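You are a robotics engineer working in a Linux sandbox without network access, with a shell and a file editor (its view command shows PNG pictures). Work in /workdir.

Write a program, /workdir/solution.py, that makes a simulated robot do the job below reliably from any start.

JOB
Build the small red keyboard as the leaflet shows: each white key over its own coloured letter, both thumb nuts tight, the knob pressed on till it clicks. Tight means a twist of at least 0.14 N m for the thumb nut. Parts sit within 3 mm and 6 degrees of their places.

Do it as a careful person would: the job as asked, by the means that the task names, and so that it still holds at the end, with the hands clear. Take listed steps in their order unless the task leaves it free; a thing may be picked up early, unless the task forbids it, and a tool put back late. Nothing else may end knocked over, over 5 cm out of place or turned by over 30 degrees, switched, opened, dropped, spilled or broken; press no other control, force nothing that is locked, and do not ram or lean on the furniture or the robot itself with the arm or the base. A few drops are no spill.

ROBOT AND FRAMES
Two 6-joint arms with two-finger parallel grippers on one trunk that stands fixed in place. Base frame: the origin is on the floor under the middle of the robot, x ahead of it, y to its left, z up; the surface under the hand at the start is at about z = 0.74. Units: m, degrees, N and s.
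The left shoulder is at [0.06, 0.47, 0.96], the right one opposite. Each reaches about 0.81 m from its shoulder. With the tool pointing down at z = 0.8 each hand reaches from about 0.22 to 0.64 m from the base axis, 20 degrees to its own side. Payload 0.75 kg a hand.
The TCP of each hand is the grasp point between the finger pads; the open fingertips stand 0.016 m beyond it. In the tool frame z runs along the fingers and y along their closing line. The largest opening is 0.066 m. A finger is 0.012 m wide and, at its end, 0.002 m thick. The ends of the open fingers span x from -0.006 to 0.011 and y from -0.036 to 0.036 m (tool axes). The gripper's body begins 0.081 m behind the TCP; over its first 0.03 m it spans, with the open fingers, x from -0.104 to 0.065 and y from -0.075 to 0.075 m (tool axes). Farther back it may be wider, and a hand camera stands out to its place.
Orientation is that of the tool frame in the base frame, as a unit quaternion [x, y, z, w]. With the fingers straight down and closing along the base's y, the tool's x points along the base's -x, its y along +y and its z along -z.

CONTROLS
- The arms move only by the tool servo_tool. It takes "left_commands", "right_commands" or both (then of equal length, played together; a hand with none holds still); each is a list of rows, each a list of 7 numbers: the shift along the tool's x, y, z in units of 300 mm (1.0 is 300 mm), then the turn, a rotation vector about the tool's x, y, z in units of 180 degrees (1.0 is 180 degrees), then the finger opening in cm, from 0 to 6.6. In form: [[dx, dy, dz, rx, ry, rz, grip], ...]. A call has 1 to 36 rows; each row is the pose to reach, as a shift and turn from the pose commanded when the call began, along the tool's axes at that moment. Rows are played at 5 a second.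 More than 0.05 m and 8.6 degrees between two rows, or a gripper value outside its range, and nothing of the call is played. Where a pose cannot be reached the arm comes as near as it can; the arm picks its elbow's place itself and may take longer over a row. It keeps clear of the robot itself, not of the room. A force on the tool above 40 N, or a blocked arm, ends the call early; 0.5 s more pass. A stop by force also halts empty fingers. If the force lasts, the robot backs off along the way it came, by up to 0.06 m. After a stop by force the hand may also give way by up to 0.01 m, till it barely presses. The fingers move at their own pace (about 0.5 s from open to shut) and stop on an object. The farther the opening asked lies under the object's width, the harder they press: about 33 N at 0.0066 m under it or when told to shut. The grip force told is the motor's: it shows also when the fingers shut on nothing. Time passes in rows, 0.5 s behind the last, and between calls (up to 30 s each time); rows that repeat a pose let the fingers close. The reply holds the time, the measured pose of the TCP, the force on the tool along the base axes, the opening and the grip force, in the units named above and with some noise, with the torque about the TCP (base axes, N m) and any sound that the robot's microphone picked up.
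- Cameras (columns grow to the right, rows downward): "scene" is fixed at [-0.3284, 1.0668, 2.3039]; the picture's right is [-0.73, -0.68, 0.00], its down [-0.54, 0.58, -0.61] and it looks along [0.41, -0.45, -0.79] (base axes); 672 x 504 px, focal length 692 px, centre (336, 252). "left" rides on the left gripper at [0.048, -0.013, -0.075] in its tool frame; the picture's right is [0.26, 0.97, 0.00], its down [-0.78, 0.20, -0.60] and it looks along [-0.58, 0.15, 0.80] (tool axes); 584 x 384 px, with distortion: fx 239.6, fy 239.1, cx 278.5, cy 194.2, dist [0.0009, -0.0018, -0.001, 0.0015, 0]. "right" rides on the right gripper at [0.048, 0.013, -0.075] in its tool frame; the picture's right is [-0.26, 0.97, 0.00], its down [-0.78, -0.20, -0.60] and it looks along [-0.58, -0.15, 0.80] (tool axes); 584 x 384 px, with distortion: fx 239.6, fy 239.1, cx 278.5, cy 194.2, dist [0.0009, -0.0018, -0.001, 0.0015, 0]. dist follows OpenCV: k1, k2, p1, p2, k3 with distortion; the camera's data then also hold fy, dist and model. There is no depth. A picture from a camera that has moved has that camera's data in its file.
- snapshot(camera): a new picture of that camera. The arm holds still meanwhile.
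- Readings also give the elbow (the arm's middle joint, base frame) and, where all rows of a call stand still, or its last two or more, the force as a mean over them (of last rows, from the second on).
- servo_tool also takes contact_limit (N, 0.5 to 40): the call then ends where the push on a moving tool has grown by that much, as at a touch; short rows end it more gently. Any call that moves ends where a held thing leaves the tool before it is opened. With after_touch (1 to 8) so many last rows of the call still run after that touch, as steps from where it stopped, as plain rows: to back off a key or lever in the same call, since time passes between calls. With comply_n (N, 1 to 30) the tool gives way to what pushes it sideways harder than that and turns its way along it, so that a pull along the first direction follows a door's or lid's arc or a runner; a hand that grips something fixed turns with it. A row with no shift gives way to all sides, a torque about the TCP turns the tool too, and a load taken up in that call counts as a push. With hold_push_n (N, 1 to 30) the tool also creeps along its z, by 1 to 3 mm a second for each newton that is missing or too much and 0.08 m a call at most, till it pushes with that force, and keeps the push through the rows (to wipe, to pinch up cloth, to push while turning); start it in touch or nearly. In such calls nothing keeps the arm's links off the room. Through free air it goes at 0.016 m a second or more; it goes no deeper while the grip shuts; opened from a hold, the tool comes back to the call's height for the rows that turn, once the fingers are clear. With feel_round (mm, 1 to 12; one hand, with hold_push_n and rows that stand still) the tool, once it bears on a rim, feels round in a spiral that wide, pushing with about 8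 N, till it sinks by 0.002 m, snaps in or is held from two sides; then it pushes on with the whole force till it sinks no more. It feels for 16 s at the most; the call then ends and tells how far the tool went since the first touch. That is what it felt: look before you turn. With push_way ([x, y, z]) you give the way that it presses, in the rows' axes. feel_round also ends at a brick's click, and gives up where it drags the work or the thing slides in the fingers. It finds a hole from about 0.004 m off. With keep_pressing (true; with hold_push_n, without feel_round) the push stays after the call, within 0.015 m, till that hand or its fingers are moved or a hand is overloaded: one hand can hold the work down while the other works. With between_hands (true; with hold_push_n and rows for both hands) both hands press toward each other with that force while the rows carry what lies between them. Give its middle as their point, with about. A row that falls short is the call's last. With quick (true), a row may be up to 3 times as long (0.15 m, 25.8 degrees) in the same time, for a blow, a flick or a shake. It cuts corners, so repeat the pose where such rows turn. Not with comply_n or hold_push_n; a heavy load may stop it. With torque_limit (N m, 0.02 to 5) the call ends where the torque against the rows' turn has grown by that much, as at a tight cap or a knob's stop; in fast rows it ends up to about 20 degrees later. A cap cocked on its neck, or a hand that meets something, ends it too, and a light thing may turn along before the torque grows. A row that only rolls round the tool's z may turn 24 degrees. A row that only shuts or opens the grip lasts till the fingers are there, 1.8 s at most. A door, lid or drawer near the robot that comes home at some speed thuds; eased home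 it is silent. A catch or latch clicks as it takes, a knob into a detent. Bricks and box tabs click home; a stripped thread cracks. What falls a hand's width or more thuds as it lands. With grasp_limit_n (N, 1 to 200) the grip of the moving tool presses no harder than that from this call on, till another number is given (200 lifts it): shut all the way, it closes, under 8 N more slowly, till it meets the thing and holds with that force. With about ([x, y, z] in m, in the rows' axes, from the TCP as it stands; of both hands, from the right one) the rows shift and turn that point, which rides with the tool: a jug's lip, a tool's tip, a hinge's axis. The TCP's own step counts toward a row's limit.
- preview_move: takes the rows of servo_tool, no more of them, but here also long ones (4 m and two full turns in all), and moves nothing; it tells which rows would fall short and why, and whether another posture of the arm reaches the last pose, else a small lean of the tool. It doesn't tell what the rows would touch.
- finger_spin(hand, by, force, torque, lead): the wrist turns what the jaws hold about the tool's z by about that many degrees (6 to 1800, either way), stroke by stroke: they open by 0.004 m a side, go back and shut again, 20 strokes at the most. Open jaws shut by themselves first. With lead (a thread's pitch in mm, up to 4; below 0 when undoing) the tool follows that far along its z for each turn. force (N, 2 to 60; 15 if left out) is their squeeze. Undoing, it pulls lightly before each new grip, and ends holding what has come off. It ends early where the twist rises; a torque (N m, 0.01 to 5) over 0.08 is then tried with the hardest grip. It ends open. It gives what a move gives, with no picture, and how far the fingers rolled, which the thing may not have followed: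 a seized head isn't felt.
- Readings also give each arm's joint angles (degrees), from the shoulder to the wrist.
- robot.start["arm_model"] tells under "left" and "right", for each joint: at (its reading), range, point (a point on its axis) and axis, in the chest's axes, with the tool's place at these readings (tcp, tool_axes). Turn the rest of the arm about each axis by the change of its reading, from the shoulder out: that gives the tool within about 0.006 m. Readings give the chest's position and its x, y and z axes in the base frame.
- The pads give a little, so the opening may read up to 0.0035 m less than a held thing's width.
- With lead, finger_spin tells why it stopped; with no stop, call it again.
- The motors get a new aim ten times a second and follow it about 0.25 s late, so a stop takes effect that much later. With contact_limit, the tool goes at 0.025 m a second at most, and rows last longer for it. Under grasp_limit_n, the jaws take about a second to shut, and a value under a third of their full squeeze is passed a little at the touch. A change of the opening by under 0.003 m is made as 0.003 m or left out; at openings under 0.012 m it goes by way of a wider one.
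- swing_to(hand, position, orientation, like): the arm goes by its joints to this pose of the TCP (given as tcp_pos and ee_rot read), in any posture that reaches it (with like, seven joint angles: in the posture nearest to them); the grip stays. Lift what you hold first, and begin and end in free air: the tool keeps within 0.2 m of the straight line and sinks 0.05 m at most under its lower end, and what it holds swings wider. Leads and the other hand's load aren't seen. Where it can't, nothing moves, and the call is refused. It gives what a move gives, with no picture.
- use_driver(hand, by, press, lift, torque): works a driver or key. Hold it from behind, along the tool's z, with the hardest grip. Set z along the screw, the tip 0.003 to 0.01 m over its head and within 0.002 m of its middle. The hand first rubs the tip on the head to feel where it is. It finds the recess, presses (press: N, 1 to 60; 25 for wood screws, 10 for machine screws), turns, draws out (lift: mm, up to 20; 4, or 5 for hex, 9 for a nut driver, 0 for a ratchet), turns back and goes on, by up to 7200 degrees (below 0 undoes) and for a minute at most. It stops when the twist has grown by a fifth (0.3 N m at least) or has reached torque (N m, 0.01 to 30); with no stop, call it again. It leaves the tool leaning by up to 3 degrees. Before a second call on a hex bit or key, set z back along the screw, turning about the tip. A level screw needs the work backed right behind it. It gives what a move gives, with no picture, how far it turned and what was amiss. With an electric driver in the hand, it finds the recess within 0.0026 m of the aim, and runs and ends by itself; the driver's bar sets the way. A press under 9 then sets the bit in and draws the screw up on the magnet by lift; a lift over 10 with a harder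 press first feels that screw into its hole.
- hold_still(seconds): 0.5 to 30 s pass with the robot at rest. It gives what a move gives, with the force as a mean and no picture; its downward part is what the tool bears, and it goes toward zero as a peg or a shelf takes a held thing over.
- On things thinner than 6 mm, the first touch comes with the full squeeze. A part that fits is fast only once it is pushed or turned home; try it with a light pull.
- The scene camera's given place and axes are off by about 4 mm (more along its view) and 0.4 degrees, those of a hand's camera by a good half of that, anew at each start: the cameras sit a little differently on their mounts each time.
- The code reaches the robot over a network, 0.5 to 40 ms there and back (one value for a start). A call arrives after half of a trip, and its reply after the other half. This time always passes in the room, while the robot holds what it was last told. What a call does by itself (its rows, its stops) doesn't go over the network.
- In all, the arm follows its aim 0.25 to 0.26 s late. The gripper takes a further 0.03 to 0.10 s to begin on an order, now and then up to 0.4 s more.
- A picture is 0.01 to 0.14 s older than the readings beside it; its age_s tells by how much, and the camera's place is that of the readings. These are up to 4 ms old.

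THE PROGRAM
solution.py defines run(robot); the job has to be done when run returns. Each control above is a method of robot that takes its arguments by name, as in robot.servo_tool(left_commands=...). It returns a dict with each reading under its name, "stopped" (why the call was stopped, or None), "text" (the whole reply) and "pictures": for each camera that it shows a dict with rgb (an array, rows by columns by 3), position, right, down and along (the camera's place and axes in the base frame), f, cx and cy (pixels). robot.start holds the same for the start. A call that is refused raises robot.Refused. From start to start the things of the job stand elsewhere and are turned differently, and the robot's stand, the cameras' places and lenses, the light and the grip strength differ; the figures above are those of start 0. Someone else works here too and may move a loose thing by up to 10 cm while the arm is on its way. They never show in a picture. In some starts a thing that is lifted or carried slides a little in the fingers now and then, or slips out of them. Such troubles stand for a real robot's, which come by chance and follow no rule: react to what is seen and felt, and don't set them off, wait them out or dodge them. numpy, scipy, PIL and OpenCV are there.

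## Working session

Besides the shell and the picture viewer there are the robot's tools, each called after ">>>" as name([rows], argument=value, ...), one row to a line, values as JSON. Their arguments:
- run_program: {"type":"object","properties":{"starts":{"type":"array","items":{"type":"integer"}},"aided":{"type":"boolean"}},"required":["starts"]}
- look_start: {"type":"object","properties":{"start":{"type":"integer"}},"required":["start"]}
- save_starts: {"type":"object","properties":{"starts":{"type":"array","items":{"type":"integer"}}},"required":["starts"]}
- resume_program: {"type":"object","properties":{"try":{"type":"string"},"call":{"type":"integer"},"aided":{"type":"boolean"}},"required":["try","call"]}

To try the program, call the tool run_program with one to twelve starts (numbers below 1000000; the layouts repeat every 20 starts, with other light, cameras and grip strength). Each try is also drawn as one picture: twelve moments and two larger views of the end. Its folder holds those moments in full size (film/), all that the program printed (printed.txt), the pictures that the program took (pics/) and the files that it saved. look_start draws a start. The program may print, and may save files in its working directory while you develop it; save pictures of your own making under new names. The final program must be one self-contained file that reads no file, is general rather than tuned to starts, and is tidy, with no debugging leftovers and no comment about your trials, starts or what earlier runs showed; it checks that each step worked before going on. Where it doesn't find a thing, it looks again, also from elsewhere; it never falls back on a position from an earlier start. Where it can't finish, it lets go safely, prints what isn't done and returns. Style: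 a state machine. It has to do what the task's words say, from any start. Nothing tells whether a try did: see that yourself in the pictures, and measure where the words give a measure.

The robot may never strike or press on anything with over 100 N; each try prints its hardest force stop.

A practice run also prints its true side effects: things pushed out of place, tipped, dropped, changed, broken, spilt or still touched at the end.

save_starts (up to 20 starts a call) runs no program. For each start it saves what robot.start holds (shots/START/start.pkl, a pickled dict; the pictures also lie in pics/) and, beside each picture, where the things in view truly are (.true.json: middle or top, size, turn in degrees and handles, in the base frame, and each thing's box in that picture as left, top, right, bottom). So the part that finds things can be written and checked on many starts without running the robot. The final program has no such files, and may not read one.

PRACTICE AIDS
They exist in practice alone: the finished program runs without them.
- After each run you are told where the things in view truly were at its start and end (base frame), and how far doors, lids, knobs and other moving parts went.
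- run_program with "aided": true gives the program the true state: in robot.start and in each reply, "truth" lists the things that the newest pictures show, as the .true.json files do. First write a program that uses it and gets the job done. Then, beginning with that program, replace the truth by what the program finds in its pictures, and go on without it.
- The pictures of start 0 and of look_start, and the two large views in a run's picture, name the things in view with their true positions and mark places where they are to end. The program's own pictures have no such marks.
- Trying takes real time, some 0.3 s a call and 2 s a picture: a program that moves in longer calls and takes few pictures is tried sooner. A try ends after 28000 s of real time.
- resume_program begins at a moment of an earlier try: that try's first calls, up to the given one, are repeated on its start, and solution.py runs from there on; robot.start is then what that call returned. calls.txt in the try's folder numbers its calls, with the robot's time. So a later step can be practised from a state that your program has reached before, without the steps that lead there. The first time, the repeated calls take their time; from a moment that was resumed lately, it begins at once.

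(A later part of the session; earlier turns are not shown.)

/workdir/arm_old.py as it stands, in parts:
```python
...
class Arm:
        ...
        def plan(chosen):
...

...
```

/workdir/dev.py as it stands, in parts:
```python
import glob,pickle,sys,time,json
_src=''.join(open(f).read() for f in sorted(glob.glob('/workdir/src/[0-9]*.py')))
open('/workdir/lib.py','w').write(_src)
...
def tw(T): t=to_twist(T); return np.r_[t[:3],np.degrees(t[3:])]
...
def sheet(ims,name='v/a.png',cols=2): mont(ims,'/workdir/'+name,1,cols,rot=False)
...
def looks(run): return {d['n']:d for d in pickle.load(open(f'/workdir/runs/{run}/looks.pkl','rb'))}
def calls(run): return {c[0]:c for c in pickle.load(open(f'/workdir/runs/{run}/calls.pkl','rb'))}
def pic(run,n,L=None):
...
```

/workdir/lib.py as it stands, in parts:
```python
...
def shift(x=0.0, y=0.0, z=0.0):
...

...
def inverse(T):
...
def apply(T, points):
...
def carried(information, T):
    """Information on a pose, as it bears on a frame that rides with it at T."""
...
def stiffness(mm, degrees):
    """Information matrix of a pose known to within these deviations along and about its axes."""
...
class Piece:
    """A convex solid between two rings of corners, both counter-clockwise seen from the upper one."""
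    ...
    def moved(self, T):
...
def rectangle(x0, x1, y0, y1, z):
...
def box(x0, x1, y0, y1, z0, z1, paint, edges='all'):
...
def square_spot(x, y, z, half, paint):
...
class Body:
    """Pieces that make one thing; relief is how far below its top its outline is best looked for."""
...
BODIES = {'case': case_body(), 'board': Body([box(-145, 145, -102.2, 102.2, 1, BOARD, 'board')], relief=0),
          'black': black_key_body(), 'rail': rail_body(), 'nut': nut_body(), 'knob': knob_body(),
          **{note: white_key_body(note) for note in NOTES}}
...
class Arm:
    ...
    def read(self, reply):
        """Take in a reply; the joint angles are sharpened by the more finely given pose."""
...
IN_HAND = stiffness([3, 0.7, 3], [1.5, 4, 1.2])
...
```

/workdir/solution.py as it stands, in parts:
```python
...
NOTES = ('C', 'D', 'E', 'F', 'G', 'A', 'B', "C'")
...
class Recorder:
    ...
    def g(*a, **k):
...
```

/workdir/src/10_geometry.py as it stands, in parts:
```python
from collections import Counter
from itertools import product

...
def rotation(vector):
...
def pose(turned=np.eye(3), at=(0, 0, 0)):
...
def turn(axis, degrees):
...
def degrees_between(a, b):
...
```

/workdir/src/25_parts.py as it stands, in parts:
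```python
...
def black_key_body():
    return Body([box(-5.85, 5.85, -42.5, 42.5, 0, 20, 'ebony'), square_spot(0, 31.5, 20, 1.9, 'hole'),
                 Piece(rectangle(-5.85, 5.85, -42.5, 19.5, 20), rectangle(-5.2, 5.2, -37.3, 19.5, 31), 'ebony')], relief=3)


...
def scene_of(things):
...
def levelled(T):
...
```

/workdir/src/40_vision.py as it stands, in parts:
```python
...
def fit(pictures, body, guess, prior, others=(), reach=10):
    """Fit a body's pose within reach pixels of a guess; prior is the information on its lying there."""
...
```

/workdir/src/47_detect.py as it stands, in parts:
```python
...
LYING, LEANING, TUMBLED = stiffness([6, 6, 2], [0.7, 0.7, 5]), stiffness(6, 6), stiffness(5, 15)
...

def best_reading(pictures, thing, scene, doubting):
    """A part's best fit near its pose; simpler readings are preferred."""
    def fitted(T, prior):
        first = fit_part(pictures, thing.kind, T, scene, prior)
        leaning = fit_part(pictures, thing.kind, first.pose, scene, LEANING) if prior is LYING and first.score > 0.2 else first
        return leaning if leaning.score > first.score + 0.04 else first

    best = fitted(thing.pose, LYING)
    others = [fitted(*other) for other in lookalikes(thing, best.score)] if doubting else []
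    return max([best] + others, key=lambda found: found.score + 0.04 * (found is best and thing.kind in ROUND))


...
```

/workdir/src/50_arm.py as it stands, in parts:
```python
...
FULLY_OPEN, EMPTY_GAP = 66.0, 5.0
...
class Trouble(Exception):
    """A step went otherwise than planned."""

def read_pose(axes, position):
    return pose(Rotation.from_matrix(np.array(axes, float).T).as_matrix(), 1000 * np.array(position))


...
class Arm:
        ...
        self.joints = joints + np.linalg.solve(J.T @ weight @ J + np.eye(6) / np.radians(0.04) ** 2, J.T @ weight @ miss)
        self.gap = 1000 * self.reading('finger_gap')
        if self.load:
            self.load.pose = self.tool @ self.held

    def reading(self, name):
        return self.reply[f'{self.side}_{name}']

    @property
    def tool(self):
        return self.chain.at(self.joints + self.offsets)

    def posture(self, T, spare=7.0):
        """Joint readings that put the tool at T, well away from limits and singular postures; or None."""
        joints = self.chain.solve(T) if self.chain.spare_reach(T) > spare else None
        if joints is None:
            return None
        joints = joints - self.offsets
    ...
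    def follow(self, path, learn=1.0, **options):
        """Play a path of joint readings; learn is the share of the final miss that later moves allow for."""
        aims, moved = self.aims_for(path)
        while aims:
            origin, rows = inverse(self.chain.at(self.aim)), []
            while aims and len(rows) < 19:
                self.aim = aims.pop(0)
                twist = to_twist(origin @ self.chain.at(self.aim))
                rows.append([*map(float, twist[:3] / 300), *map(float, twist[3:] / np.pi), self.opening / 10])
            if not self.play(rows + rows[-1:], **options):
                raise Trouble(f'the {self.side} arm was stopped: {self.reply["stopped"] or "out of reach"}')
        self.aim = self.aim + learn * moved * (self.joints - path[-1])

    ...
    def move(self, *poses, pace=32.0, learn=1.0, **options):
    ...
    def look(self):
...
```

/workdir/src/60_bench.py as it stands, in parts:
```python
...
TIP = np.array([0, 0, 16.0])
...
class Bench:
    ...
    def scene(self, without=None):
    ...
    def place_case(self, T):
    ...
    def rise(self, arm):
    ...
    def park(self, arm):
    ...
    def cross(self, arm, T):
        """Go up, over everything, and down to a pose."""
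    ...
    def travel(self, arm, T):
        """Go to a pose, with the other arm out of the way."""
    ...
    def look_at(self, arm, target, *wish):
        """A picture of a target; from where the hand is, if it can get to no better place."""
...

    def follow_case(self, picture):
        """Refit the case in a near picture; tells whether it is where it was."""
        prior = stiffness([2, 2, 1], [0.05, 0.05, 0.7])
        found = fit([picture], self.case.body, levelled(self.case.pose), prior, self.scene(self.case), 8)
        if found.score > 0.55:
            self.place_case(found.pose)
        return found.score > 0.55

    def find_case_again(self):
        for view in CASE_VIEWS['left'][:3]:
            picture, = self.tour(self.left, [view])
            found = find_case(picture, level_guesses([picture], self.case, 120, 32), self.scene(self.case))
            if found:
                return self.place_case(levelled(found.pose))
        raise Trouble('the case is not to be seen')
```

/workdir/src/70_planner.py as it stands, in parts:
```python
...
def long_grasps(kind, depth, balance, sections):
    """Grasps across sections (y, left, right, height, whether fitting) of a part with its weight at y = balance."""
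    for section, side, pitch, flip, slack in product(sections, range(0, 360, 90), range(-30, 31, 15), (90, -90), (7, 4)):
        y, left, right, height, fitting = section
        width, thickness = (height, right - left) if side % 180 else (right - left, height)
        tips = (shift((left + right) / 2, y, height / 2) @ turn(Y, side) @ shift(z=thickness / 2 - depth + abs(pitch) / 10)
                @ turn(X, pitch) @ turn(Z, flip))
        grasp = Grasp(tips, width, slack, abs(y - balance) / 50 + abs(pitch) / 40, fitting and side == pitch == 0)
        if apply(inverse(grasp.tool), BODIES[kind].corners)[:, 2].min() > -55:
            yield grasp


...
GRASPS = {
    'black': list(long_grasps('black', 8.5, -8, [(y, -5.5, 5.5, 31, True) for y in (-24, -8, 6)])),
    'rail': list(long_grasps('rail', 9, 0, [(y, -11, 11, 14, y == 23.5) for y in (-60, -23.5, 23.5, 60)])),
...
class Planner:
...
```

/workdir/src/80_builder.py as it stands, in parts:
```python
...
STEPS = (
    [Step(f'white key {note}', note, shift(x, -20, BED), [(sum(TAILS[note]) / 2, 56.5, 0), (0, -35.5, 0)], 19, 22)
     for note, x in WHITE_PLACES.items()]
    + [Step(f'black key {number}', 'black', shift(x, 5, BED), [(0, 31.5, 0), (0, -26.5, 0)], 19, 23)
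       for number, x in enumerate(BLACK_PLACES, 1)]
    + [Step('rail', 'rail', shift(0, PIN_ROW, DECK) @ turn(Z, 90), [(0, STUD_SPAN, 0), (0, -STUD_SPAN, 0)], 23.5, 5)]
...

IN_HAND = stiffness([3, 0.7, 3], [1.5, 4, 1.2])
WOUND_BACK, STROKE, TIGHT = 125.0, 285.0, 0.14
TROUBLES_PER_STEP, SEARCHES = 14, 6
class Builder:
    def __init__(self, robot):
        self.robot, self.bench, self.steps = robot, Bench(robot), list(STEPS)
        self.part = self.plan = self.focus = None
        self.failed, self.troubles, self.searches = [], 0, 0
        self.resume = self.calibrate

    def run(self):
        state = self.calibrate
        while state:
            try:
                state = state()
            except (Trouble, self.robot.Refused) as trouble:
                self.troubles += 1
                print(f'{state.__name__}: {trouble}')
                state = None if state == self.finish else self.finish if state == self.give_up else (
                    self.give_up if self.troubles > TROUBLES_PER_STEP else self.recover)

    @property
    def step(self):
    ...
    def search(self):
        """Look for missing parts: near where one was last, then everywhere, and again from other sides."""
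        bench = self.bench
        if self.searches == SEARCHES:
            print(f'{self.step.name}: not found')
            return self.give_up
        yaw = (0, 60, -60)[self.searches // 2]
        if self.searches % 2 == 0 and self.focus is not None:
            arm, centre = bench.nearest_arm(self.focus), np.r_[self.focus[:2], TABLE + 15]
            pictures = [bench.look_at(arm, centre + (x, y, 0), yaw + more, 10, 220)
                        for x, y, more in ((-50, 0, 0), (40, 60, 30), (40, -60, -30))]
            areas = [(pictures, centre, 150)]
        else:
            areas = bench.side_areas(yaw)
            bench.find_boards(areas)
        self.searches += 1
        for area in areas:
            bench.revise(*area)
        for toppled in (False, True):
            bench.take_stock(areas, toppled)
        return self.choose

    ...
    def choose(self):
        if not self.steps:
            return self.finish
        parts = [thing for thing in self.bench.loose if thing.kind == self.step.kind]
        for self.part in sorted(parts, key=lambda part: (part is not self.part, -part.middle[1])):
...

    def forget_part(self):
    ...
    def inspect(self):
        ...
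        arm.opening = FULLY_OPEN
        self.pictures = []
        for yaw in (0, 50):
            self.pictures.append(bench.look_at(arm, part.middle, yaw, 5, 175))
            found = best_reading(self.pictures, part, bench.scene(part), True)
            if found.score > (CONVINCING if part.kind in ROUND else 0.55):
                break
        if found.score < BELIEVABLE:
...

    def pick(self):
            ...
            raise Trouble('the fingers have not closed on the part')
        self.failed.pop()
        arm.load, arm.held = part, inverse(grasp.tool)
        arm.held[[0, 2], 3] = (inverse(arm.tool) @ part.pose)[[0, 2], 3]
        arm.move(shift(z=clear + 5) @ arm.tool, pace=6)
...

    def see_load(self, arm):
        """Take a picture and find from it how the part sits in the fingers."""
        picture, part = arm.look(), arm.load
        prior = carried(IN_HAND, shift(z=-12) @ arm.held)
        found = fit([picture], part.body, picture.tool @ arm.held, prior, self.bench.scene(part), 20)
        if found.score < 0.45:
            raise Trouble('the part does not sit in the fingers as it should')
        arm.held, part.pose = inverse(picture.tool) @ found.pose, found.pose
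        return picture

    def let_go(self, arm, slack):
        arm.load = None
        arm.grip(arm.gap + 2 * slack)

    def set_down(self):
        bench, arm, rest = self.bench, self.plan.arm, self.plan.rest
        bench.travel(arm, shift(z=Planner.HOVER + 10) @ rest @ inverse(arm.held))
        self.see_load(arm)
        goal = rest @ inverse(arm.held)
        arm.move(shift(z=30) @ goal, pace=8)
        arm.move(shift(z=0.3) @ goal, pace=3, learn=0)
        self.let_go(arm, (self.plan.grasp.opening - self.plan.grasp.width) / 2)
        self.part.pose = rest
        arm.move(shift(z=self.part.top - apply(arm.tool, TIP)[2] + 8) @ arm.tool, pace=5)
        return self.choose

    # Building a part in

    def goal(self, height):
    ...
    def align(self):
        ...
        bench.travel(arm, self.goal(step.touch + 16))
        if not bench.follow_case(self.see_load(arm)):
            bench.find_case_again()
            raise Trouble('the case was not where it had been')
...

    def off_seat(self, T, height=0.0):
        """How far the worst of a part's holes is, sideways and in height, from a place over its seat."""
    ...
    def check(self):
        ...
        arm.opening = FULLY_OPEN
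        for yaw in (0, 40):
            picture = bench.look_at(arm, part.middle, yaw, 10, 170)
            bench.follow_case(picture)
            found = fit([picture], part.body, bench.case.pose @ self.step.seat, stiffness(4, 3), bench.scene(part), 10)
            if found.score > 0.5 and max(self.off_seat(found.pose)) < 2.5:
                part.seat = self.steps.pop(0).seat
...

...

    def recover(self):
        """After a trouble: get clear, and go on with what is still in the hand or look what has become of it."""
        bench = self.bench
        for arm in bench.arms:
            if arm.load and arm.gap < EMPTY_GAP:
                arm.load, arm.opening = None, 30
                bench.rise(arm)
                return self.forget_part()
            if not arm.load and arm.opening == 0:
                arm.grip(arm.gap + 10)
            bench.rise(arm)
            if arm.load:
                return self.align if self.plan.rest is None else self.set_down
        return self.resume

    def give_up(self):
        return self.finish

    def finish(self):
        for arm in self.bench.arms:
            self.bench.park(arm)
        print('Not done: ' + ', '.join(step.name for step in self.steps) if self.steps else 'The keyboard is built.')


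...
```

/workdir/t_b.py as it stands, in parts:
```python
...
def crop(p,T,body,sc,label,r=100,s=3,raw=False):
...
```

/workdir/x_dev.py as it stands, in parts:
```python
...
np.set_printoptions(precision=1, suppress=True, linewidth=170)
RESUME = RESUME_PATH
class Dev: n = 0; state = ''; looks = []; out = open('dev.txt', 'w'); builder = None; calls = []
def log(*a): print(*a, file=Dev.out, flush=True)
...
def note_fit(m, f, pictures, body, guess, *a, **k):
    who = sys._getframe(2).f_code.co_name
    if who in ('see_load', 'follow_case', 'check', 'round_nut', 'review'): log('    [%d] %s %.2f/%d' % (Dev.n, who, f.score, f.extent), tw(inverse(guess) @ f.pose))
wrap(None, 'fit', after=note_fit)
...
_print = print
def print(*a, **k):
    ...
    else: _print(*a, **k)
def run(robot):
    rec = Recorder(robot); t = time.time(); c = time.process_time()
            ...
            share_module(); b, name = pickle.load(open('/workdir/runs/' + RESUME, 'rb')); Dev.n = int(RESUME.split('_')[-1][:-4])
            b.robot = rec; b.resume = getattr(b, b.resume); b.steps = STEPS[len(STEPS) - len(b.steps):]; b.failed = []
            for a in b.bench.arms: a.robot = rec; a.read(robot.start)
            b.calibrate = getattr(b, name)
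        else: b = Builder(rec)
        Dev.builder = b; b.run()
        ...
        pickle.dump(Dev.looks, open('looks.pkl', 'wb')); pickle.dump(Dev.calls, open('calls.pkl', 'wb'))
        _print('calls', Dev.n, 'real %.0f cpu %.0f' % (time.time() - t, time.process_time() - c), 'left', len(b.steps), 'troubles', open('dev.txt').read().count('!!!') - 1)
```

View /workdir/v/a.png

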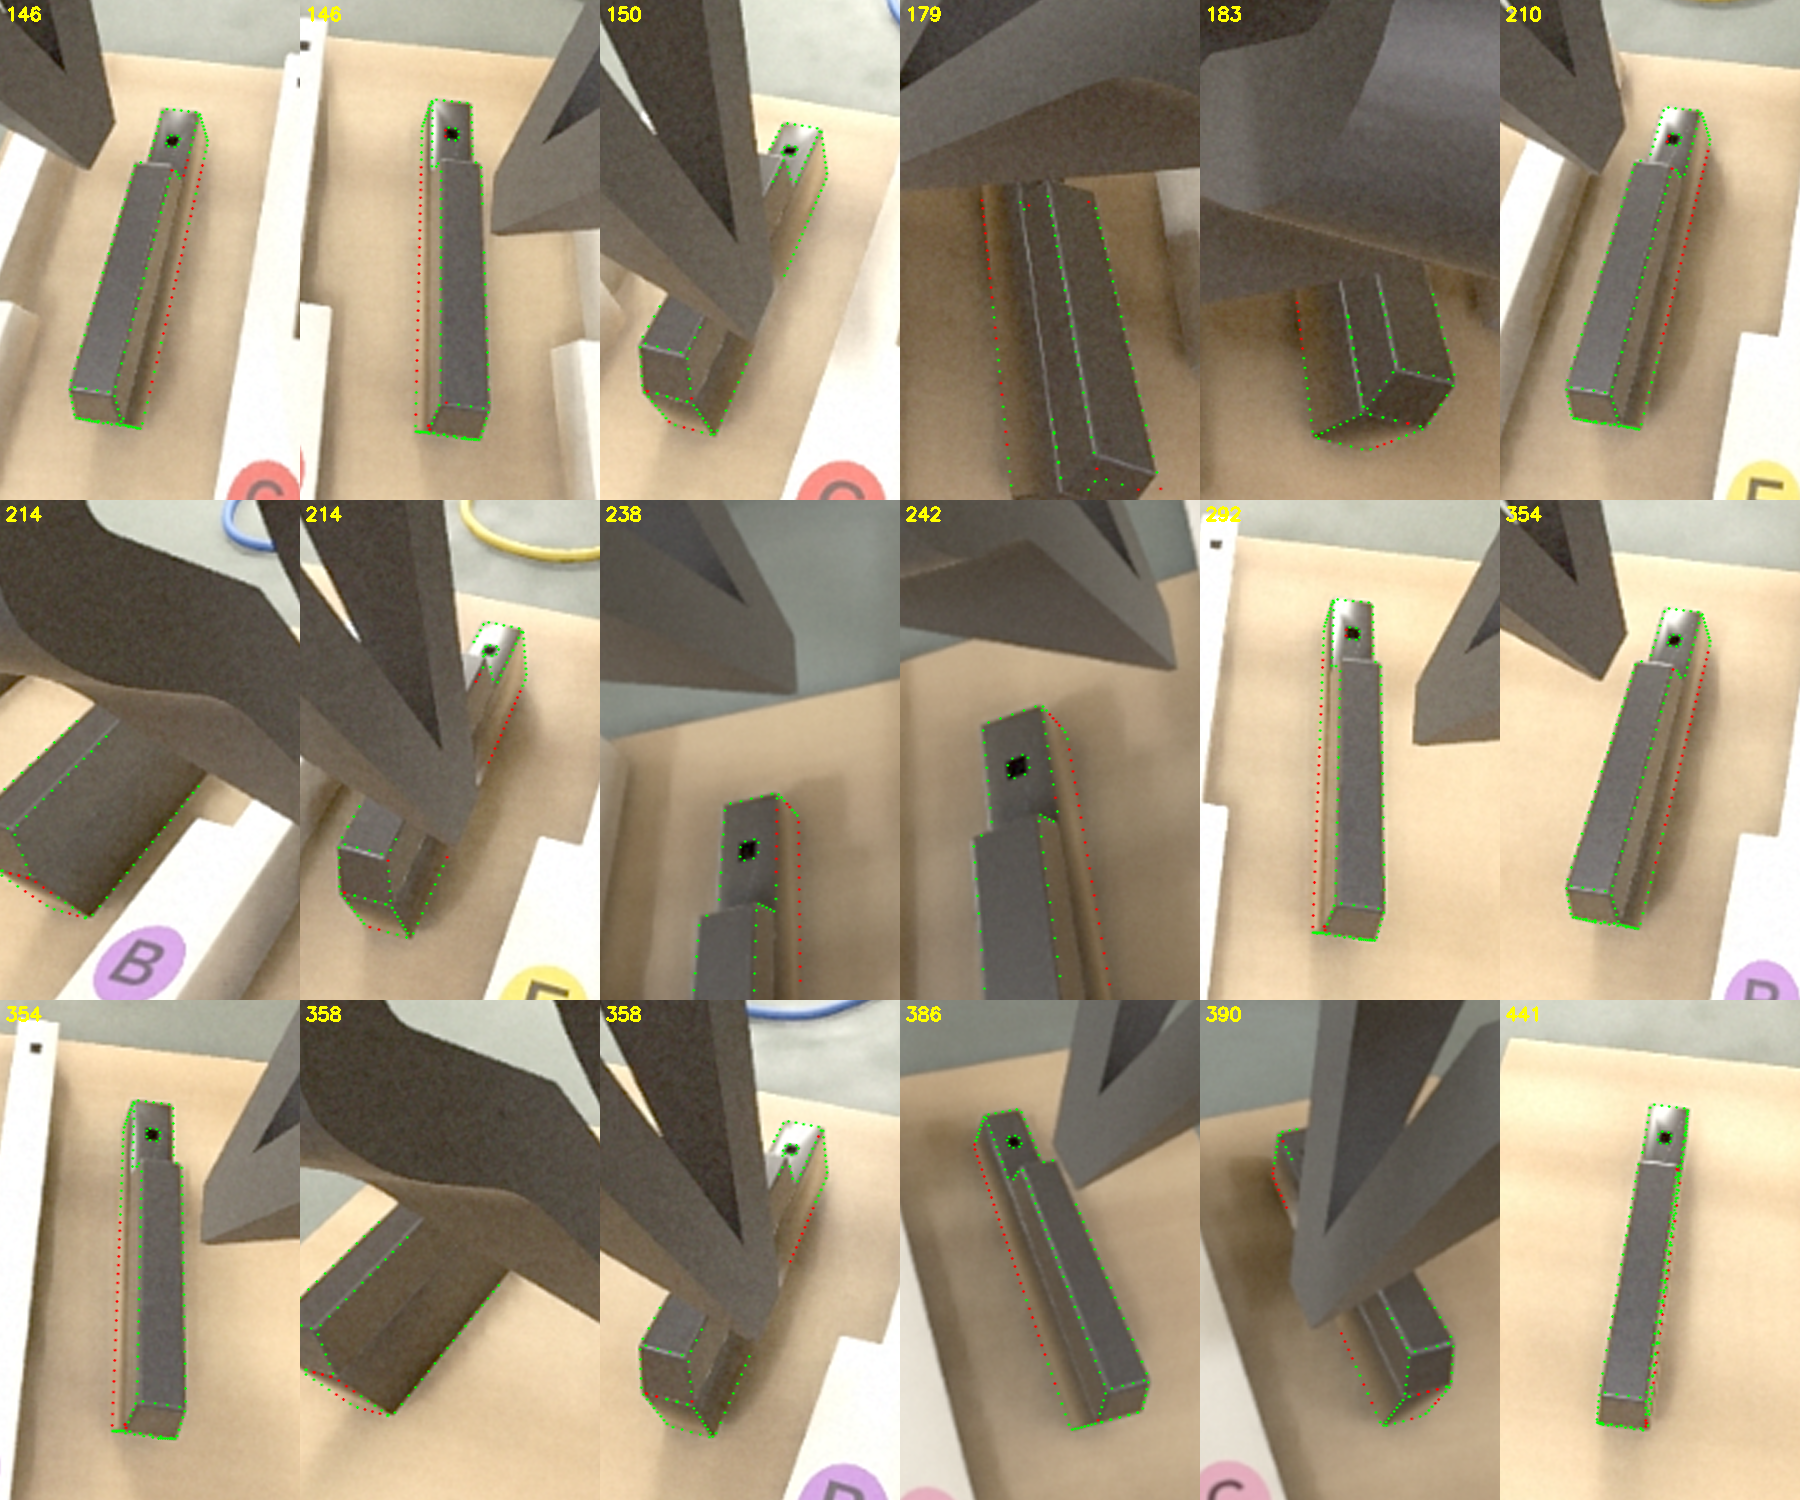

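```bash
cd /workdir; export OMP_NUM_THREADS=1 OPENBLAS_NUM_THREADS=1; cat > t_tr.py <<'E'
from dev import *
for run in sys.argv[1:]:
    L=looks(run); C=calls(run); txt=open(f'runs/{run}/dev.txt').read().split('\n')
    for n,d in L.items():
        if d['state'] in('align','insert','press'):
            tr=C[n][4].get('truth',[]); m=apply(d['part'][1],BODIES[d['part'][0]].centre); case=[t for t in tr if 'case' in t['name']]
            if not case or len(tr)<2: continue
            c0=1000*np.array(case[0]['centre'])-apply(d['case'],(0,0,30))
            t=min([t for t in tr if 'case' not in t['name']],key=lambda t:np.linalg.norm(1000*np.array(t['centre'])-c0-m))
            print(n,d['state'][:5],d['part'][0],'true tilt',t['tilt'],'yaw %.0f'%(t['yaw']-case[0]['yaw']),'height',round(1000*np.diff(t['foot_top_z'])[0]),'d',(1000*np.array(t['centre'])-c0*(1,1,0)-m).round(1),[l.strip()[6:] for l in txt if f'[{n}] see_load' in l])
E
python t_tr.py 025_start10 025_start11 | awk '$1<470'
```

```text
162 align C true tilt 1 yaw 0 height 21 d [-0.3 -0.8 -0.4] ['see_load 0.84/107 [ 0.6  0.8  0.1 -0.1 -1.6  0.1]']
170 inser C true tilt 1 yaw 0 height 21 d [-0.2  0.2 -0.7] ['see_load 0.84/107 [-0.1 -0.1  0.1 -0.   0.2 -0. ]']
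195 align D true tilt 2 yaw 1 height 22 d [ 1.1  0.3 -0.5] ['see_load 0.85/59 [ 0.1  0.8 -0.5  0.8 -1.9  0.8]']
201 inser D true tilt 0 yaw 0 height 20 d [ 0.4 -0.3 -0.2] ['see_load 0.86/63 [ 0.1  0.   0.   0.  -0.3 -0.1]']
223 align E true tilt 1 yaw 0 height 21 d [0.3 0.  0.5] ['see_load 0.86/88 [0.  0.5 0.6 0.6 0.3 0.3]']
229 inser E true tilt 0 yaw 0 height 21 d [ 0.6  0.1 -0.1] ['see_load 0.86/85 [-0.   0.  -0.   0.1  0.   0. ]']
276 align F true tilt 1 yaw 1 height 22 d [ 1.8 -0.2  0. ] ['see_load 0.83/93 [ 0.   1.7  0.2 -0.  -0.5  0.8]']
282 inser F true tilt 0 yaw 0 height 21 d [-0.2 -0.1 -0.9] ['see_load 0.85/80 [-0.   0.1 -0.1  0.1  0.1 -0. ]']
306 align G true tilt 4 yaw 0 height 21 d [ 0.9 -1.3 -0.3] ['see_load 0.84/83 [ 1.3 -0.1  0.2 -0.2 -4.  -0.1]']
313 inser G true tilt 1 yaw 0 height 21 d [ 0.2  0.  -0.2] ['see_load 0.85/85 [-0.   0.   0.3  0.3  0.4 -0.1]']
338 align A true tilt 1 yaw 0 height 23 d [ 0.3 -0.1 -1.4] ['see_load 0.81/40 [ 0.5  0.1  0.3  1.5 -0.6 -0. ]']
345 inser A true tilt 1 yaw 0 height 22 d [ 0.3 -0.4 -0.7] ['see_load 0.84/39 [-0.  -0.   0.1 -0.1  0.2 -0.1]']
370 align B true tilt 1 yaw 0 height 21 d [ 0.5 -1.1 -0.1] ['see_load 0.84/89 [ 0.2 -0.9  0.6 -0.1 -0.3  0.5]']
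376 inser B true tilt 0 yaw 0 height 20 d [ 0.7 -0.5 -0.2] ['see_load 0.85/87 [-0.1  0.  -0.   0.1  0.1 -0. ]']
424 align C' true tilt 1 yaw 1 height 22 d [ 1.4 -0.4 -0.4] ['see_load 0.84/79 [-0.3  0.2 -0.2  0.4 -0.2  1.2]']
431 inser C' true tilt 0 yaw 0 height 20 d [ 0.6 -1.   0.1] ['see_load 0.85/66 [-0.   0.  -0.1  0.1  0.1 -0. ]']
454 align black true tilt 2 yaw 0 height 33 d [-1.6 -1.1  2.1] ['see_load 0.78/55 [-0.1 -0.3  2.9  1.2 -0.5 -0. ]']
463 inser black true tilt 3 yaw 0 height 34 d [-0.2 -0.2 -1. ] ['see_load 0.78/39 [ 1.   0.2  0.2  0.3 -1.8 -0. ]']
117 align C true tilt 1 yaw -1 height 22 d [-0.2 -0.2  0.6] ['see_load 0.84/138 [ 0.1  0.3  0.3  0.1 -0.1 -0.6]']
124 inser C true tilt 0 yaw 0 height 20 d [-0.7 -0.7  0.3] ['see_load 0.85/138 [-0. -0.  0.  0.  0.  0.]']
148 align D true tilt 1 yaw -1 height 22 d [-0.7 -0.  -0.1] ['see_load 0.83/98 [-0.2 -0.4 -0.1  0.1 -0.3  0.3]']
155 inser D true tilt 1 yaw 0 height 20 d [-0.3 -0.3 -0.7] ['see_load 0.84/95 [-0.1 -0.1 -0.7 -0.6  0.   0. ]']
180 align E true tilt 2 yaw 0 height 23 d [-0.2  0.7  0. ] ['see_load 0.83/92 [-0.2 -0.1  0.1  0.2 -0.7  0.4]']
188 inser E true tilt 1 yaw 0 height 21 d [ 0.5  0.7 -0.4] ['see_load 0.83/90 [-0.   0.1 -0.1  0.1  0.   0. ]']
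238 align F true tilt 3 yaw 0 height 27 d [ 1.6 -0.1 -2. ] ['see_load 0.82/115 [-0.3  0.3 -1.7 -3.4  0.1  0.1]']
245 inser F true tilt 0 yaw -1 height 20 d [ 0.  -0.1  0.2] ['see_load 0.85/106 [-0.   0.1 -0.1  0.1  0.   0. ]']
268 align G true tilt 3 yaw -1 height 22 d [ 0.6 -0.5  0.8] ['see_load 0.83/86 [ 0.8 -0.1  0.2 -0.2 -3.6 -0.4]']
276 inser G true tilt 1 yaw 0 height 21 d [0.8 0.1 0.6] ['see_load 0.85/94 [-0.  -0.1  0.1 -0.  -0.   0. ]']
300 align A true tilt 2 yaw -1 height 21 d [ 0.9 -0.1  0.2] ['see_load 0.84/86 [ 0.3  0.4 -0.5  0.3 -1.6 -0.4]']
309 inser A true tilt 0 yaw 0 height 20 d [ 0.9 -0.4  0.5] ['see_load 0.83/86 [ 0.  -0.   0.1 -0.  -0.1 -0. ]']
334 align B true tilt 2 yaw 0 height 21 d [ 1.8 -0.  -0. ] ['see_load 0.84/84 [ 0.2  0.8 -0.1 -0.1 -2.6  0.2]']
341 inser B true tilt 1 yaw -1 height 22 d [ 1.3 -1.   0.5] ['see_load 0.83/82 [ 0.1  0.1  0.3  0.4  0.1 -0.2]']
391 align C' true tilt 0 yaw 1 height 21 d [1.7 0.9 0.1] ['see_load 0.85/80 [-0.9  0.5 -0.5 -0.  -0.1  1.1]']
401 inser C' true tilt 0 yaw 0 height 21 d [1.5 0.1 0.4] ['see_load 0.85/57 [ 0.1  0.  -0.1  0.1  0.1 -0.1]']
426 align black true tilt 0 yaw 0 height 32 d [-0.1 -0.4  0.5] ['see_load 0.77/52 [-1.   1.7  0.9  1.7  1.   0.2]']
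432 inser black true tilt 2 yaw 0 height 35 d [-1.1  0.4 -0.6] ['see_load 0.79/35 [ 0.  -0.3 -0.8 -0.8 -0.2  0. ]']
457 align black true tilt 7 yaw -1 height 36 d [ 1.4  1.6 -4.4] ['see_load 0.76/44 [-1.8  3.4 -3.5  4.3  4.  -1.1]']
```

```bash
cd /workdir; export OMP_NUM_THREADS=1 OPENBLAS_NUM_THREADS=1; python - <<'E'
def sub(p,a,b):
    s=open('/workdir/src/'+p).read(); assert s.count(a)==1,(p,a,s.count(a)); open('/workdir/src/'+p,'w').write(s.replace(a,b))
sub('25_parts.py',"""Body([box(-5.85, 5.85, -42.5, 42.5, 0, 20, 'ebony'), square_spot(0, 31.5, 20, 1.9, 'hole'),
                 Piece(rectangle(-5.85, 5.85, -42.5, 19.5, 20), rectangle(-5.2, 5.2, -37.3, 19.5, 31), 'ebony')], relief=3)""",
"""Body([box(-5.7, 5.7, -42.6, 42.2, 0, 20, 'ebony'), square_spot(0, 31.5, 20, 1.9, 'hole'),
                 Piece(rectangle(-5.7, 5.7, -42.6, 18.6, 20), rectangle(-5.15, 5.15, -37, 18.6, 31.1), 'ebony')], relief=3)""")
E
cat > t_b4.py <<'E'
from t_b import *
for run,ns in (('025_start10',(454,463,488)),('025_start11',(426,432))):
    L=looks(run); C=calls(run)
    for n in ns:
        p=pic(run,n,L); th=p.part; sc=scene_of(t for t in p.things+[p.case] if t is not th); held=inverse(p.tool)@th.pose
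        for pr in (stiffness([1,.7,.7],[1.5,1,1]),IN_HAND,stiffness([5,.7,5],[2,10,1.2])):
            f=fit([p],th.body,th.pose,carried(pr,shift(z=-12)@held),sc,12); rel=inverse(p.case.pose)@f.pose
            print(n,'%.3f/%d'%(f.score,f.extent),tw(inverse(th.pose)@f.pose),'in case',apply(rel,th.body.centre),tw(rel)[3:])
        built=Body(p.case.body.pieces+[q.moved(t.seat) for t in p.things if t.seat is not None for q in t.body.pieces])
        for body,sc in ((p.case.body,scene_of(p.things)),(built,scene_of(t for t in p.things if t.seat is None))):
            t=time.time(); f=fit([p],body,levelled(p.case.pose),stiffness([2,2,1],[.05,.05,.7]),sc,8); print('      case %.2f/%d'%(f.score,f.extent),tw(inverse(p.case.pose)@f.pose),'%.1f'%(time.time()-t))
        tr=C[n][4]['truth']; c=1000*np.array(tr[0]['centre']); t=min(tr[1:],key=lambda t:np.linalg.norm(1000*np.array(t['centre'])-th.middle)); d=1000*np.array(t['centre'])-c
        print('      true',-d[1],d[0],d[2]+30,'tilt',t['tilt'],t['yaw'],t['foot_top_z'])
E
python t_b4.py
```

```text
454 0.790/90 [ 0.48 -0.78  0.84 -0.55 -0.82 -0.44] in case [-72.9    5.25  66.41] [-0.18 -0.95 -0.68]
454 0.791/90 [ 0.56 -1.21  1.39 -1.23 -0.76 -0.36] in case [-72.82   5.    66.97] [-0.86 -0.89 -0.6 ]
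454 0.790/90 [ 0.57 -1.23  1.42 -1.26 -0.78 -0.36] in case [-72.81   4.99  66.99] [-0.89 -0.9  -0.6 ]
      case 0.77/75 [-0.48 -0.01 -0.14  0.02 -0.08 -0.59] 0.0
      case 0.77/399 [-0.42  0.21 -0.2  -0.04 -0.04 -0.25] 0.1
      true -72.0 5.0 68.0 tilt 2 -90.0 [0.791, 0.824]
463 0.790/85 [ 0.95 -0.97 -1.46 -1.82 -0.87 -0.42] in case [-72.48   5.16  33.94] [-1.45 -0.89 -0.31]
463 0.790/85 [ 0.92 -0.91 -1.68 -1.85 -0.88 -0.42] in case [-72.51   5.22  33.73] [-1.48 -0.9  -0.31]
463 0.790/85 [ 0.95 -0.93 -1.66 -1.88 -0.93 -0.42] in case [-72.5    5.22  33.75] [-1.51 -0.95 -0.3 ]
      case 0.82/137 [ 0.48  0.6  -0.01 -0.01  0.   -0.61] 0.1
      case 0.76/324 [ 0.84  0.05  0.63 -0.06  0.02 -0.31] 0.1
      true -73.0 6.0 34.0 tilt 3 -90.0 [0.757, 0.791]
488 0.767/72 [-0.3  -1.74 -0.24 -0.8   2.55 -0.09] in case [-73.1    3.96  66.92] [-0.53  2.66 -0.4 ]
488 0.819/71 [-0.48  0.41 -2.16 -3.06  2.55 -0.14] in case [-73.28   6.74  65.  ] [-2.79  2.66 -0.44]
488 0.813/71 [-0.54  0.4  -2.14 -3.09  2.63 -0.1 ] in case [-73.31   6.73  65.01] [-2.82  2.74 -0.4 ]
      case 0.77/87 [-0.2   0.05 -0.17 -0.02 -0.04 -0.42] 0.1
      case 0.78/435 [-0.02 -0.4   0.13 -0.04  0.04 -0.1 ] 0.2
      true -74.0 8.0 65.0 tilt 4 -91.0 [0.787, 0.824]
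426 0.777/89 [-0.98  0.85 -0.29 -0.69  0.55  0.14] in case [-74.5    7.25  67.31] [-0.51  0.47 -0.09]
426 0.786/89 [-0.96  0.82 -0.27 -0.78  0.53  0.15] in case [-74.49   7.25  67.32] [-0.59  0.45 -0.08]
426 0.779/90 [-0.02 -0.89  1.45 -0.94 -0.9   0.53] in case [-73.94   5.57  69.04] [-0.76 -0.98  0.3 ]
      case 0.76/79 [-0.69 -1.7   0.15  0.03 -0.02 -0.79] 0.1
      case 0.81/359 [-0.83 -0.03 -0.22 -0.02 -0.03 -0.23] 0.2
      true -73.0 9.0 68.0 tilt 0 -91.0 [0.792, 0.824]
432 0.766/83 [ 0.25 -0.73 -1.08 -1.4  -0.63 -0.35] in case [-72.72   4.99  34.19] [-1.06 -0.98 -0.3 ]
432 0.770/83 [ 0.33 -0.67 -1.21 -1.33 -0.79 -0.39] in case [-72.68   5.04  34.06] [-1.   -1.14 -0.34]
432 0.764/83 [ 0.25 -0.67 -1.21 -1.33 -0.68 -0.36] in case [-72.73   5.03  34.06] [-1.   -1.02 -0.31]
      case 0.80/139 [ 0.48  0.39 -0.08 -0.01  0.   -0.58] 0.1
      case 0.77/311 [ 0.95 -0.09  0.45 -0.02  0.12 -0.17] 0.1
      true -73.0 7.0 34.0 tilt 2 -91.0 [0.757, 0.792]
```

```bash
cd /workdir; export OMP_NUM_THREADS=1 OPENBLAS_NUM_THREADS=1; cat > ed.py <<'E'
def sub(p,a,b):
    p='/workdir/'+(p if p.startswith('x_') else 'src/'+p); s=open(p).read(); assert s.count(a)==1,(p,a,s.count(a)); open(p,'w').write(s.replace(a,b))
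def between(p,a,b,new):
    """replace from the start of a up to (not including) b"""
    p='/workdir/'+(p if p.startswith('x_') else 'src/'+p); s=open(p).read(); assert s.count(a)==1,(p,a,s.count(a)); i=s.index(a); j=s.index(b,i+1) if b else len(s); open(p,'w').write(s[:i]+new+s[j:])
E
python - <<'E'
from ed import *
sub('70_planner.py',"long_grasps('black', 8.5, -8, [(y, -5.5, 5.5, 31, True) for y in (-24, -8, 6)])","long_grasps('black', 14.5, -8, [(y, -5.7, 5.7, 31, True) for y in (-24, -8, 6)])")
sub('70_planner.py',"""        tips = (shift((left + right) / 2, y, height / 2) @ turn(Y, side) @ shift(z=thickness / 2 - depth + abs(pitch) / 10)
                @ turn(X, pitch) @ turn(Z, flip))
""","""        tips_height = max(thickness - depth, 3.5) + abs(pitch) / 10
        tips = (shift((left + right) / 2, y, height / 2) @ turn(Y, side) @ shift(z=tips_height - thickness / 2)
                @ turn(X, pitch) @ turn(Z, flip))
""")
sub('47_detect.py','''def best_reading(''','''def laid_flat(thing):
    """A part's pose, turned flat onto a face if it is nearly so."""
    axes = np.vstack([thing.pose[:3, :3].T, -thing.pose[:3, :3].T])
    up = axes[axes[:, 2].argmax()]
    levelling = pose(rotation(np.cross(up, Z) * (up[2] > 0.98)))
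    return shift(*thing.middle) @ levelling @ shift(*-thing.middle) @ thing.pose


def best_reading(''')
sub('47_detect.py',"best = fitted(thing.pose, LYING)","best = fitted(laid_flat(thing), LYING)")
between('60_bench.py','    def follow_case(','    def find_case_again','''    def follow_case(self, picture):
        """Refit the case, with what is built into it, in a near picture; tells whether it is where it was."""
        built = [piece.moved(thing.seat) for thing in self.things if thing.seat is not None for piece in thing.body.pieces]
        found = fit([picture], Body(self.case.body.pieces + built), levelled(self.case.pose),
                    stiffness([2, 2, 1], [0.05, 0.05, 0.7]), scene_of(self.loose), 8)
        if found.score > 0.55:
            self.place_case(found.pose)
        return found.score > 0.55

''')
between('80_builder.py','    def see_load(','    def let_go','''    def see_load(self, arm):
        """Find from a new picture how the part sits in the fingers; tells whether it could be made out."""
        picture, part = arm.look(), arm.load
        self.pictures = [picture]

        def fitted(along=0.0, deeper=0.0, pitch=0.0):
            in_pads = shift(along, 0, deeper) @ turn(Y, pitch) @ inverse(PADS) @ arm.held
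            return fit([picture], part.body, picture.tool @ PADS @ in_pads, carried(IN_HAND, in_pads), self.bench.scene(part), 20)

        found = fitted()
        if found.score < 0.68:
            slid = [fitted(*slide) for slide in product((-8, 0, 8), (0, 6), range(-40, 41, 10))]
            found = max([found] + slid, key=lambda other: other.score * min(1, other.extent / 25) + 0.05 * (other is found))
        if found.score > 0.5:
            arm.held, part.pose = inverse(picture.tool) @ found.pose, found.pose
        return found.score > 0.5

''')
sub('80_builder.py',"IN_HAND = stiffness([3, 0.7, 3], [1.5, 4, 1.2])","PADS, IN_HAND = shift(z=12), stiffness([3, 0.7, 3], [2, 4, 1.2])")
sub('80_builder.py',"[(0, 31.5, 0), (0, -26.5, 0)], 19, 23)","[(0, 31.5, 0), (0, -26.5, 0)], 19, 22.5)")
sub('80_builder.py',"""        if not bench.follow_case(self.see_load(arm)):
""","""        if not self.see_load(arm) or degrees_between(arm.held[:3, 2], -Z) > 12:
            raise Trouble('the part does not sit in the fingers as it should')
        if not bench.follow_case(self.pictures[0]):
""")
sub('80_builder.py',"""        self.see_load(arm)
        sideways, high = self.off_seat(self.part.pose, height)
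        if sideways > 3 or high > 3:
""","""        if not self.see_load(arm) or max(self.off_seat(self.part.pose, height)) > 3.5:
""")
between('80_builder.py','        for yaw in (0, 40):\n            picture = bench.look_at','            if found.score > 0.5 and max','''        self.pictures = []
        for yaw in (-60, 50) if part.kind in NOTES + ('black',) else (0, 50):
            self.pictures.append(bench.look_at(arm, part.middle, yaw, 10, 170))
            bench.follow_case(self.pictures[-1])
            found = fit(self.pictures, part.body, bench.case.pose @ self.step.seat, ON_PINS, bench.scene(part), 14)
''')
sub('80_builder.py',"max(self.off_seat(found.pose)) < 2.5","max(self.off_seat(found.pose)) < 3")
sub('80_builder.py',"WOUND_BACK, STROKE","ON_PINS = stiffness([0.8, 0.8, 4], [3, 1, 0.7])\nWOUND_BACK, STROKE")
sub('80_builder.py',"""        self.failed.pop()
        arm.load""","""        self.failed.pop()
        self.origin, self.misses = part.pose, 0
        arm.load""")
sub('80_builder.py',"self.part = self.plan = self.focus = None\n        self.failed, self.troubles, self.searches = [], 0, 0","self.part = self.plan = self.origin = self.focus = None\n        self.pictures, self.failed, self.troubles, self.misses, self.searches = [], [], 0, 0, 0")
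between('80_builder.py','    def run(self):','    @property\n    def step','''    def run(self):
        state = self.calibrate
        while state:
            try:
                state = state()
            except (Trouble, self.robot.Refused) as trouble:
                self.troubles += 1
                print(f'{state.__name__}: {trouble}')
                state = self.recover if self.troubles < TROUBLES_PER_STEP + 4 else None
        print('Not done: ' + ', '.join(step.name for step in self.steps) if self.steps else 'The keyboard is built.')

''')
sub('80_builder.py',"            return self.give_up\n        yaw","            return self.finish\n        yaw")
sub('80_builder.py',"        if not self.steps:\n            return self.finish","        if not self.steps or self.troubles >= TROUBLES_PER_STEP:\n            return self.finish")
between('80_builder.py','    def recover(self):','def run(robot)','''    def recover(self):
        """After a trouble: get clear, and go on with what is still in the hand or look what has become of it."""
        bench, giving_up = self.bench, self.troubles >= TROUBLES_PER_STEP
        for arm in bench.arms:
            lost = arm.load and arm.gap < EMPTY_GAP
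            if lost or (not arm.load and arm.opening == 0):
                self.let_go(arm, 5)
            bench.rise(arm)
            if lost:
                return self.forget_part()
            if arm.load:
                self.misses += 1
                if self.misses > (1 if self.plan.rest is None else 2) or giving_up:
                    self.plan.rest = self.origin
                return self.align if self.plan.rest is None else self.set_down
        return self.finish if giving_up else self.resume

    def finish(self):
        for arm in self.bench.arms:
            self.bench.park(arm)


''')
between('80_builder.py','    def set_down(self):','    # Building a part in','''    def set_down(self):
        bench, arm, rest = self.bench, self.plan.arm, self.plan.rest
        bench.travel(arm, shift(z=Planner.HOVER + 10) @ rest @ self.plan.grasp.tool)
        self.see_load(arm)
        goal = rest @ inverse(arm.held)
        arm.move(shift(z=30) @ goal, pace=8)
        with suppress(Stopped):
            arm.move(shift(z=0.3) @ goal, pace=3, learn=0)
        self.let_go(arm, (self.plan.grasp.opening - self.plan.grasp.width) / 2)
        self.part.pose = rest
        arm.move(shift(z=self.part.top - apply(arm.tool, TIP)[2] + 8) @ arm.tool, pace=5)
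        return self.choose

''')
sub('50_arm.py','''def read_pose(''','''class Stopped(Trouble):
    """An arm did not get to the end of a move."""


def read_pose(''')
sub('50_arm.py',"raise Trouble(f'the {self.side} arm was stopped","raise Stopped(f'the {self.side} arm was stopped")
sub('10_geometry.py',"from itertools import product","from contextlib import suppress\nfrom itertools import product")
sub('x_dev.py',"if who in ('see_load',","who = 'see_load' if who == 'fitted' and sys._getframe(3).f_code.co_name == 'see_load' else who\n    if who in ('see_load',")
sub('x_dev.py',"        else: b = Builder(rec)","        else:\n            b = Builder(rec); b.steps = [s for s in b.steps if ONLY is None or s.kind in ONLY]")
sub('x_dev.py',"RESUME = RESUME_PATH","RESUME = RESUME_PATH\nONLY = ONLY_KINDS")
sub('x_dev.py',"b.steps = STEPS[len(STEPS) - len(b.steps):]; b.failed = []","b.steps = [s for s in STEPS if s.name in [q.name for q in b.steps]]; b.failed = []; b.__dict__.setdefault('misses', 0)")
sub('x_dev.py',"        _print('calls', Dev.n,","        _print('sim %.0f' % Dev.calls[-1][4].get('time_s', 0), 'calls', Dev.n,")
E
cat > mkd.sh <<'E'
#!/bin/bash
# development build; optional argument: a saved state to resume from; ONLY="'rail','nut'" limits the steps
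cd /workdir; R=None; [ -n "$1" ] && R="'$1'"; O=None; [ -n "$ONLY" ] && O="($ONLY,)"; (cat src/[0-9]*.py; sed "s#RESUME_PATH#$R#; s#ONLY_KINDS#$O#" x_dev.py) > solution.py; python -c "import ast;ast.parse(open('solution.py').read())"; python -m pyflakes solution.py 2>/dev/null | head
E
cat > t_ck.py <<'E'
from t_b import *
for run in ('025_start10','025_start11'):
    L=looks(run)
    for n,d in L.items():
        if d['state']=='check' and d['part'][0]=='black':
            p=pic(run,n,L); th=p.part; sc=scene_of(t for t in p.things+[p.case] if t is not th)
            f=fit([p],th.body,th.pose,ON_PINS,sc,14); print(run,n,'%.2f/%d'%(f.score,f.extent),tw(inverse(th.pose)@f.pose))
E
python t_ck.py; cat t_plan2.py; python t_plan2.py 8 2>&1 | cut -c1-200
```

```text
025_start10 469 0.66/88 [ 0.45 -1.3   9.2  -1.68  1.43 -0.48]
025_start10 472 0.74/83 [ 2.21 -0.79  3.71 -0.87 -1.02 -1.12]
025_start10 536 0.68/88 [ 0.38 -1.98  9.16 -1.56  1.59 -0.19]
025_start10 539 0.77/84 [ 1.99 -1.48  3.2  -0.21 -0.84 -1.06]
025_start11 438 0.71/87 [-0.34 -1.27  4.02 -0.72  1.9   0.28]
025_start11 441 0.74/79 [ 1.79 -0.8   2.78 -0.27 -1.06 -1.25]
from dev import *
def sketch(B,marks,n):
    im=np.full((330,830,3),50,np.uint8); c=B.case.middle
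    P=lambda p:np.int32(np.c_[(c[1]+470-p[:,1])*.8,(c[0]+190-p[:,0])*.8])
    for th in B.boards+[B.case]+B.things:
        for pc in th.body.pieces[:2]: cv2.fillConvexPoly(im,cv2.convexHull(P(apply(th.pose,pc.corners))),PAINTS[pc.paint][::-1])
    for k,T,tool,op in marks:
        for pc in BODIES[k].pieces[:2]: cv2.polylines(im,[cv2.convexHull(P(apply(T,pc.corners)))],True,(0,255,0),1)
        cv2.putText(im,k[:2],tuple(map(int,P(T[None,:3,3])[0])),0,.4,(0,255,255),1)
    cv2.putText(im,str(n),(5,20),0,.7,(0,255,255),2); return im
def describe(pl,th):
    g=pl.grasp; tip=apply(g.tool,TIP)
    return '%s%s%.1f(y%d p%d s%d)'%(th.kind[:2],':' if pl.rest is None else '>'+pl.arm.side[0],pl.cost,tip[1] if th.kind not in ROUND else 0,round(degrees_between(g.tool[:3,2],-Z)),(g.opening-g.width)/2)
if __name__=='__main__':
  ims=[]
  for n in map(int,sys.argv[1:]):
    B=pickle.load(open(f'/tmp/bench{n}.pkl','rb')); B0=pickle.load(open(f'/tmp/bench{n}.pkl','rb')); t=time.time(); out=[]; marks=[]
    for st in STEPS:
        parts=sorted([x for x in B.loose if x.kind==st.kind],key=lambda x:-x.middle[1]); th=parts[0]
        for k in range(5):
            pl=Planner(B,th,st.seat,[]).best()
            if pl is None: out.append(th.kind+' NONE'); break
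            if pl.rest is not None or pl.cost>1.5: out.append(describe(pl,th))
            if pl.rest is None: break
            th.pose=pl.rest if not(th.kind in ROUND and pl.rest[2,2]>.5) else resting(th.kind,pl.rest[:2,3],B.ground(pl.rest[:3,3]),np.eye(4)); marks.append((th.kind,pl.rest,0,0))
        th.seat=st.seat; B.place_case(B.case.pose)
    print(n,'%.0fs'%(time.time()-t),' '.join(out)); ims.append(sketch(B0,marks,n))
  sheet(ims,'v/plan%s.png'%sys.argv[1],2)
8 14s D>r5.4(y-30 p0 s7) F NONE C'>r5.2(y-30 p0 s7) bl>r4.1(y-24 p0 s6) bl>r4.3(y-8 p0 s6) nu>r8.9(y0 p15 s7) kn>r3.5(y0 p0 s7)
```

```bash
cd /workdir; export OMP_NUM_THREADS=1 OPENBLAS_NUM_THREADS=1; cat > t_ck.py <<'E'
from t_b import *
ims=[];raw=[];seat=[]
for run,ns in (('025_start10',(469,472)),('025_start11',(438,441))):
    L=looks(run)
    for n in ns:
            p=pic(run,n,L); th=p.part; sc=scene_of(t for t in p.things+[p.case] if t is not th)
            f=fit([p],th.body,th.pose,ON_PINS,sc,14); g=fit([p],th.body,th.pose,stiffness(.4,.3),sc,4); print(run,n,'%.2f/%d'%(f.score,f.extent),tw(inverse(th.pose)@f.pose),'%.2f/%d'%(g.score,g.extent),tw(inverse(th.pose)@g.pose))
            ims.append(crop(p,f.pose,th.body,sc,n,r=80,s=3.5)); raw.append(crop(p,th.pose,th.body,sc,n,raw=True,r=80,s=3.5)); seat.append(crop(p,th.pose,th.body,sc,n,r=80,s=3.5))
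sheet(raw[:2]+seat[:2]+ims[:2]+raw[2:]+seat[2:]+ims[2:],cols=6)
E
python t_ck.py
```

```text
025_start10 469 0.66/88 [ 0.45 -1.3   9.2  -1.68  1.43 -0.48] 0.57/75 [ 0.31  0.02  0.33 -0.05  0.1  -0.27]
025_start10 472 0.74/83 [ 2.21 -0.79  3.71 -0.87 -1.02 -1.12] 0.68/79 [ 0.59  0.08  0.15  0.02  0.17 -0.43]
025_start11 438 0.71/87 [-0.34 -1.27  4.02 -0.72  1.9   0.28] 0.70/73 [ 0.2   0.17  0.22 -0.01  0.21  0.2 ]
025_start11 441 0.74/79 [ 1.79 -0.8   2.78 -0.27 -1.06 -1.25] 0.68/79 [ 0.36  0.01  0.01  0.01  0.09 -0.37]
```

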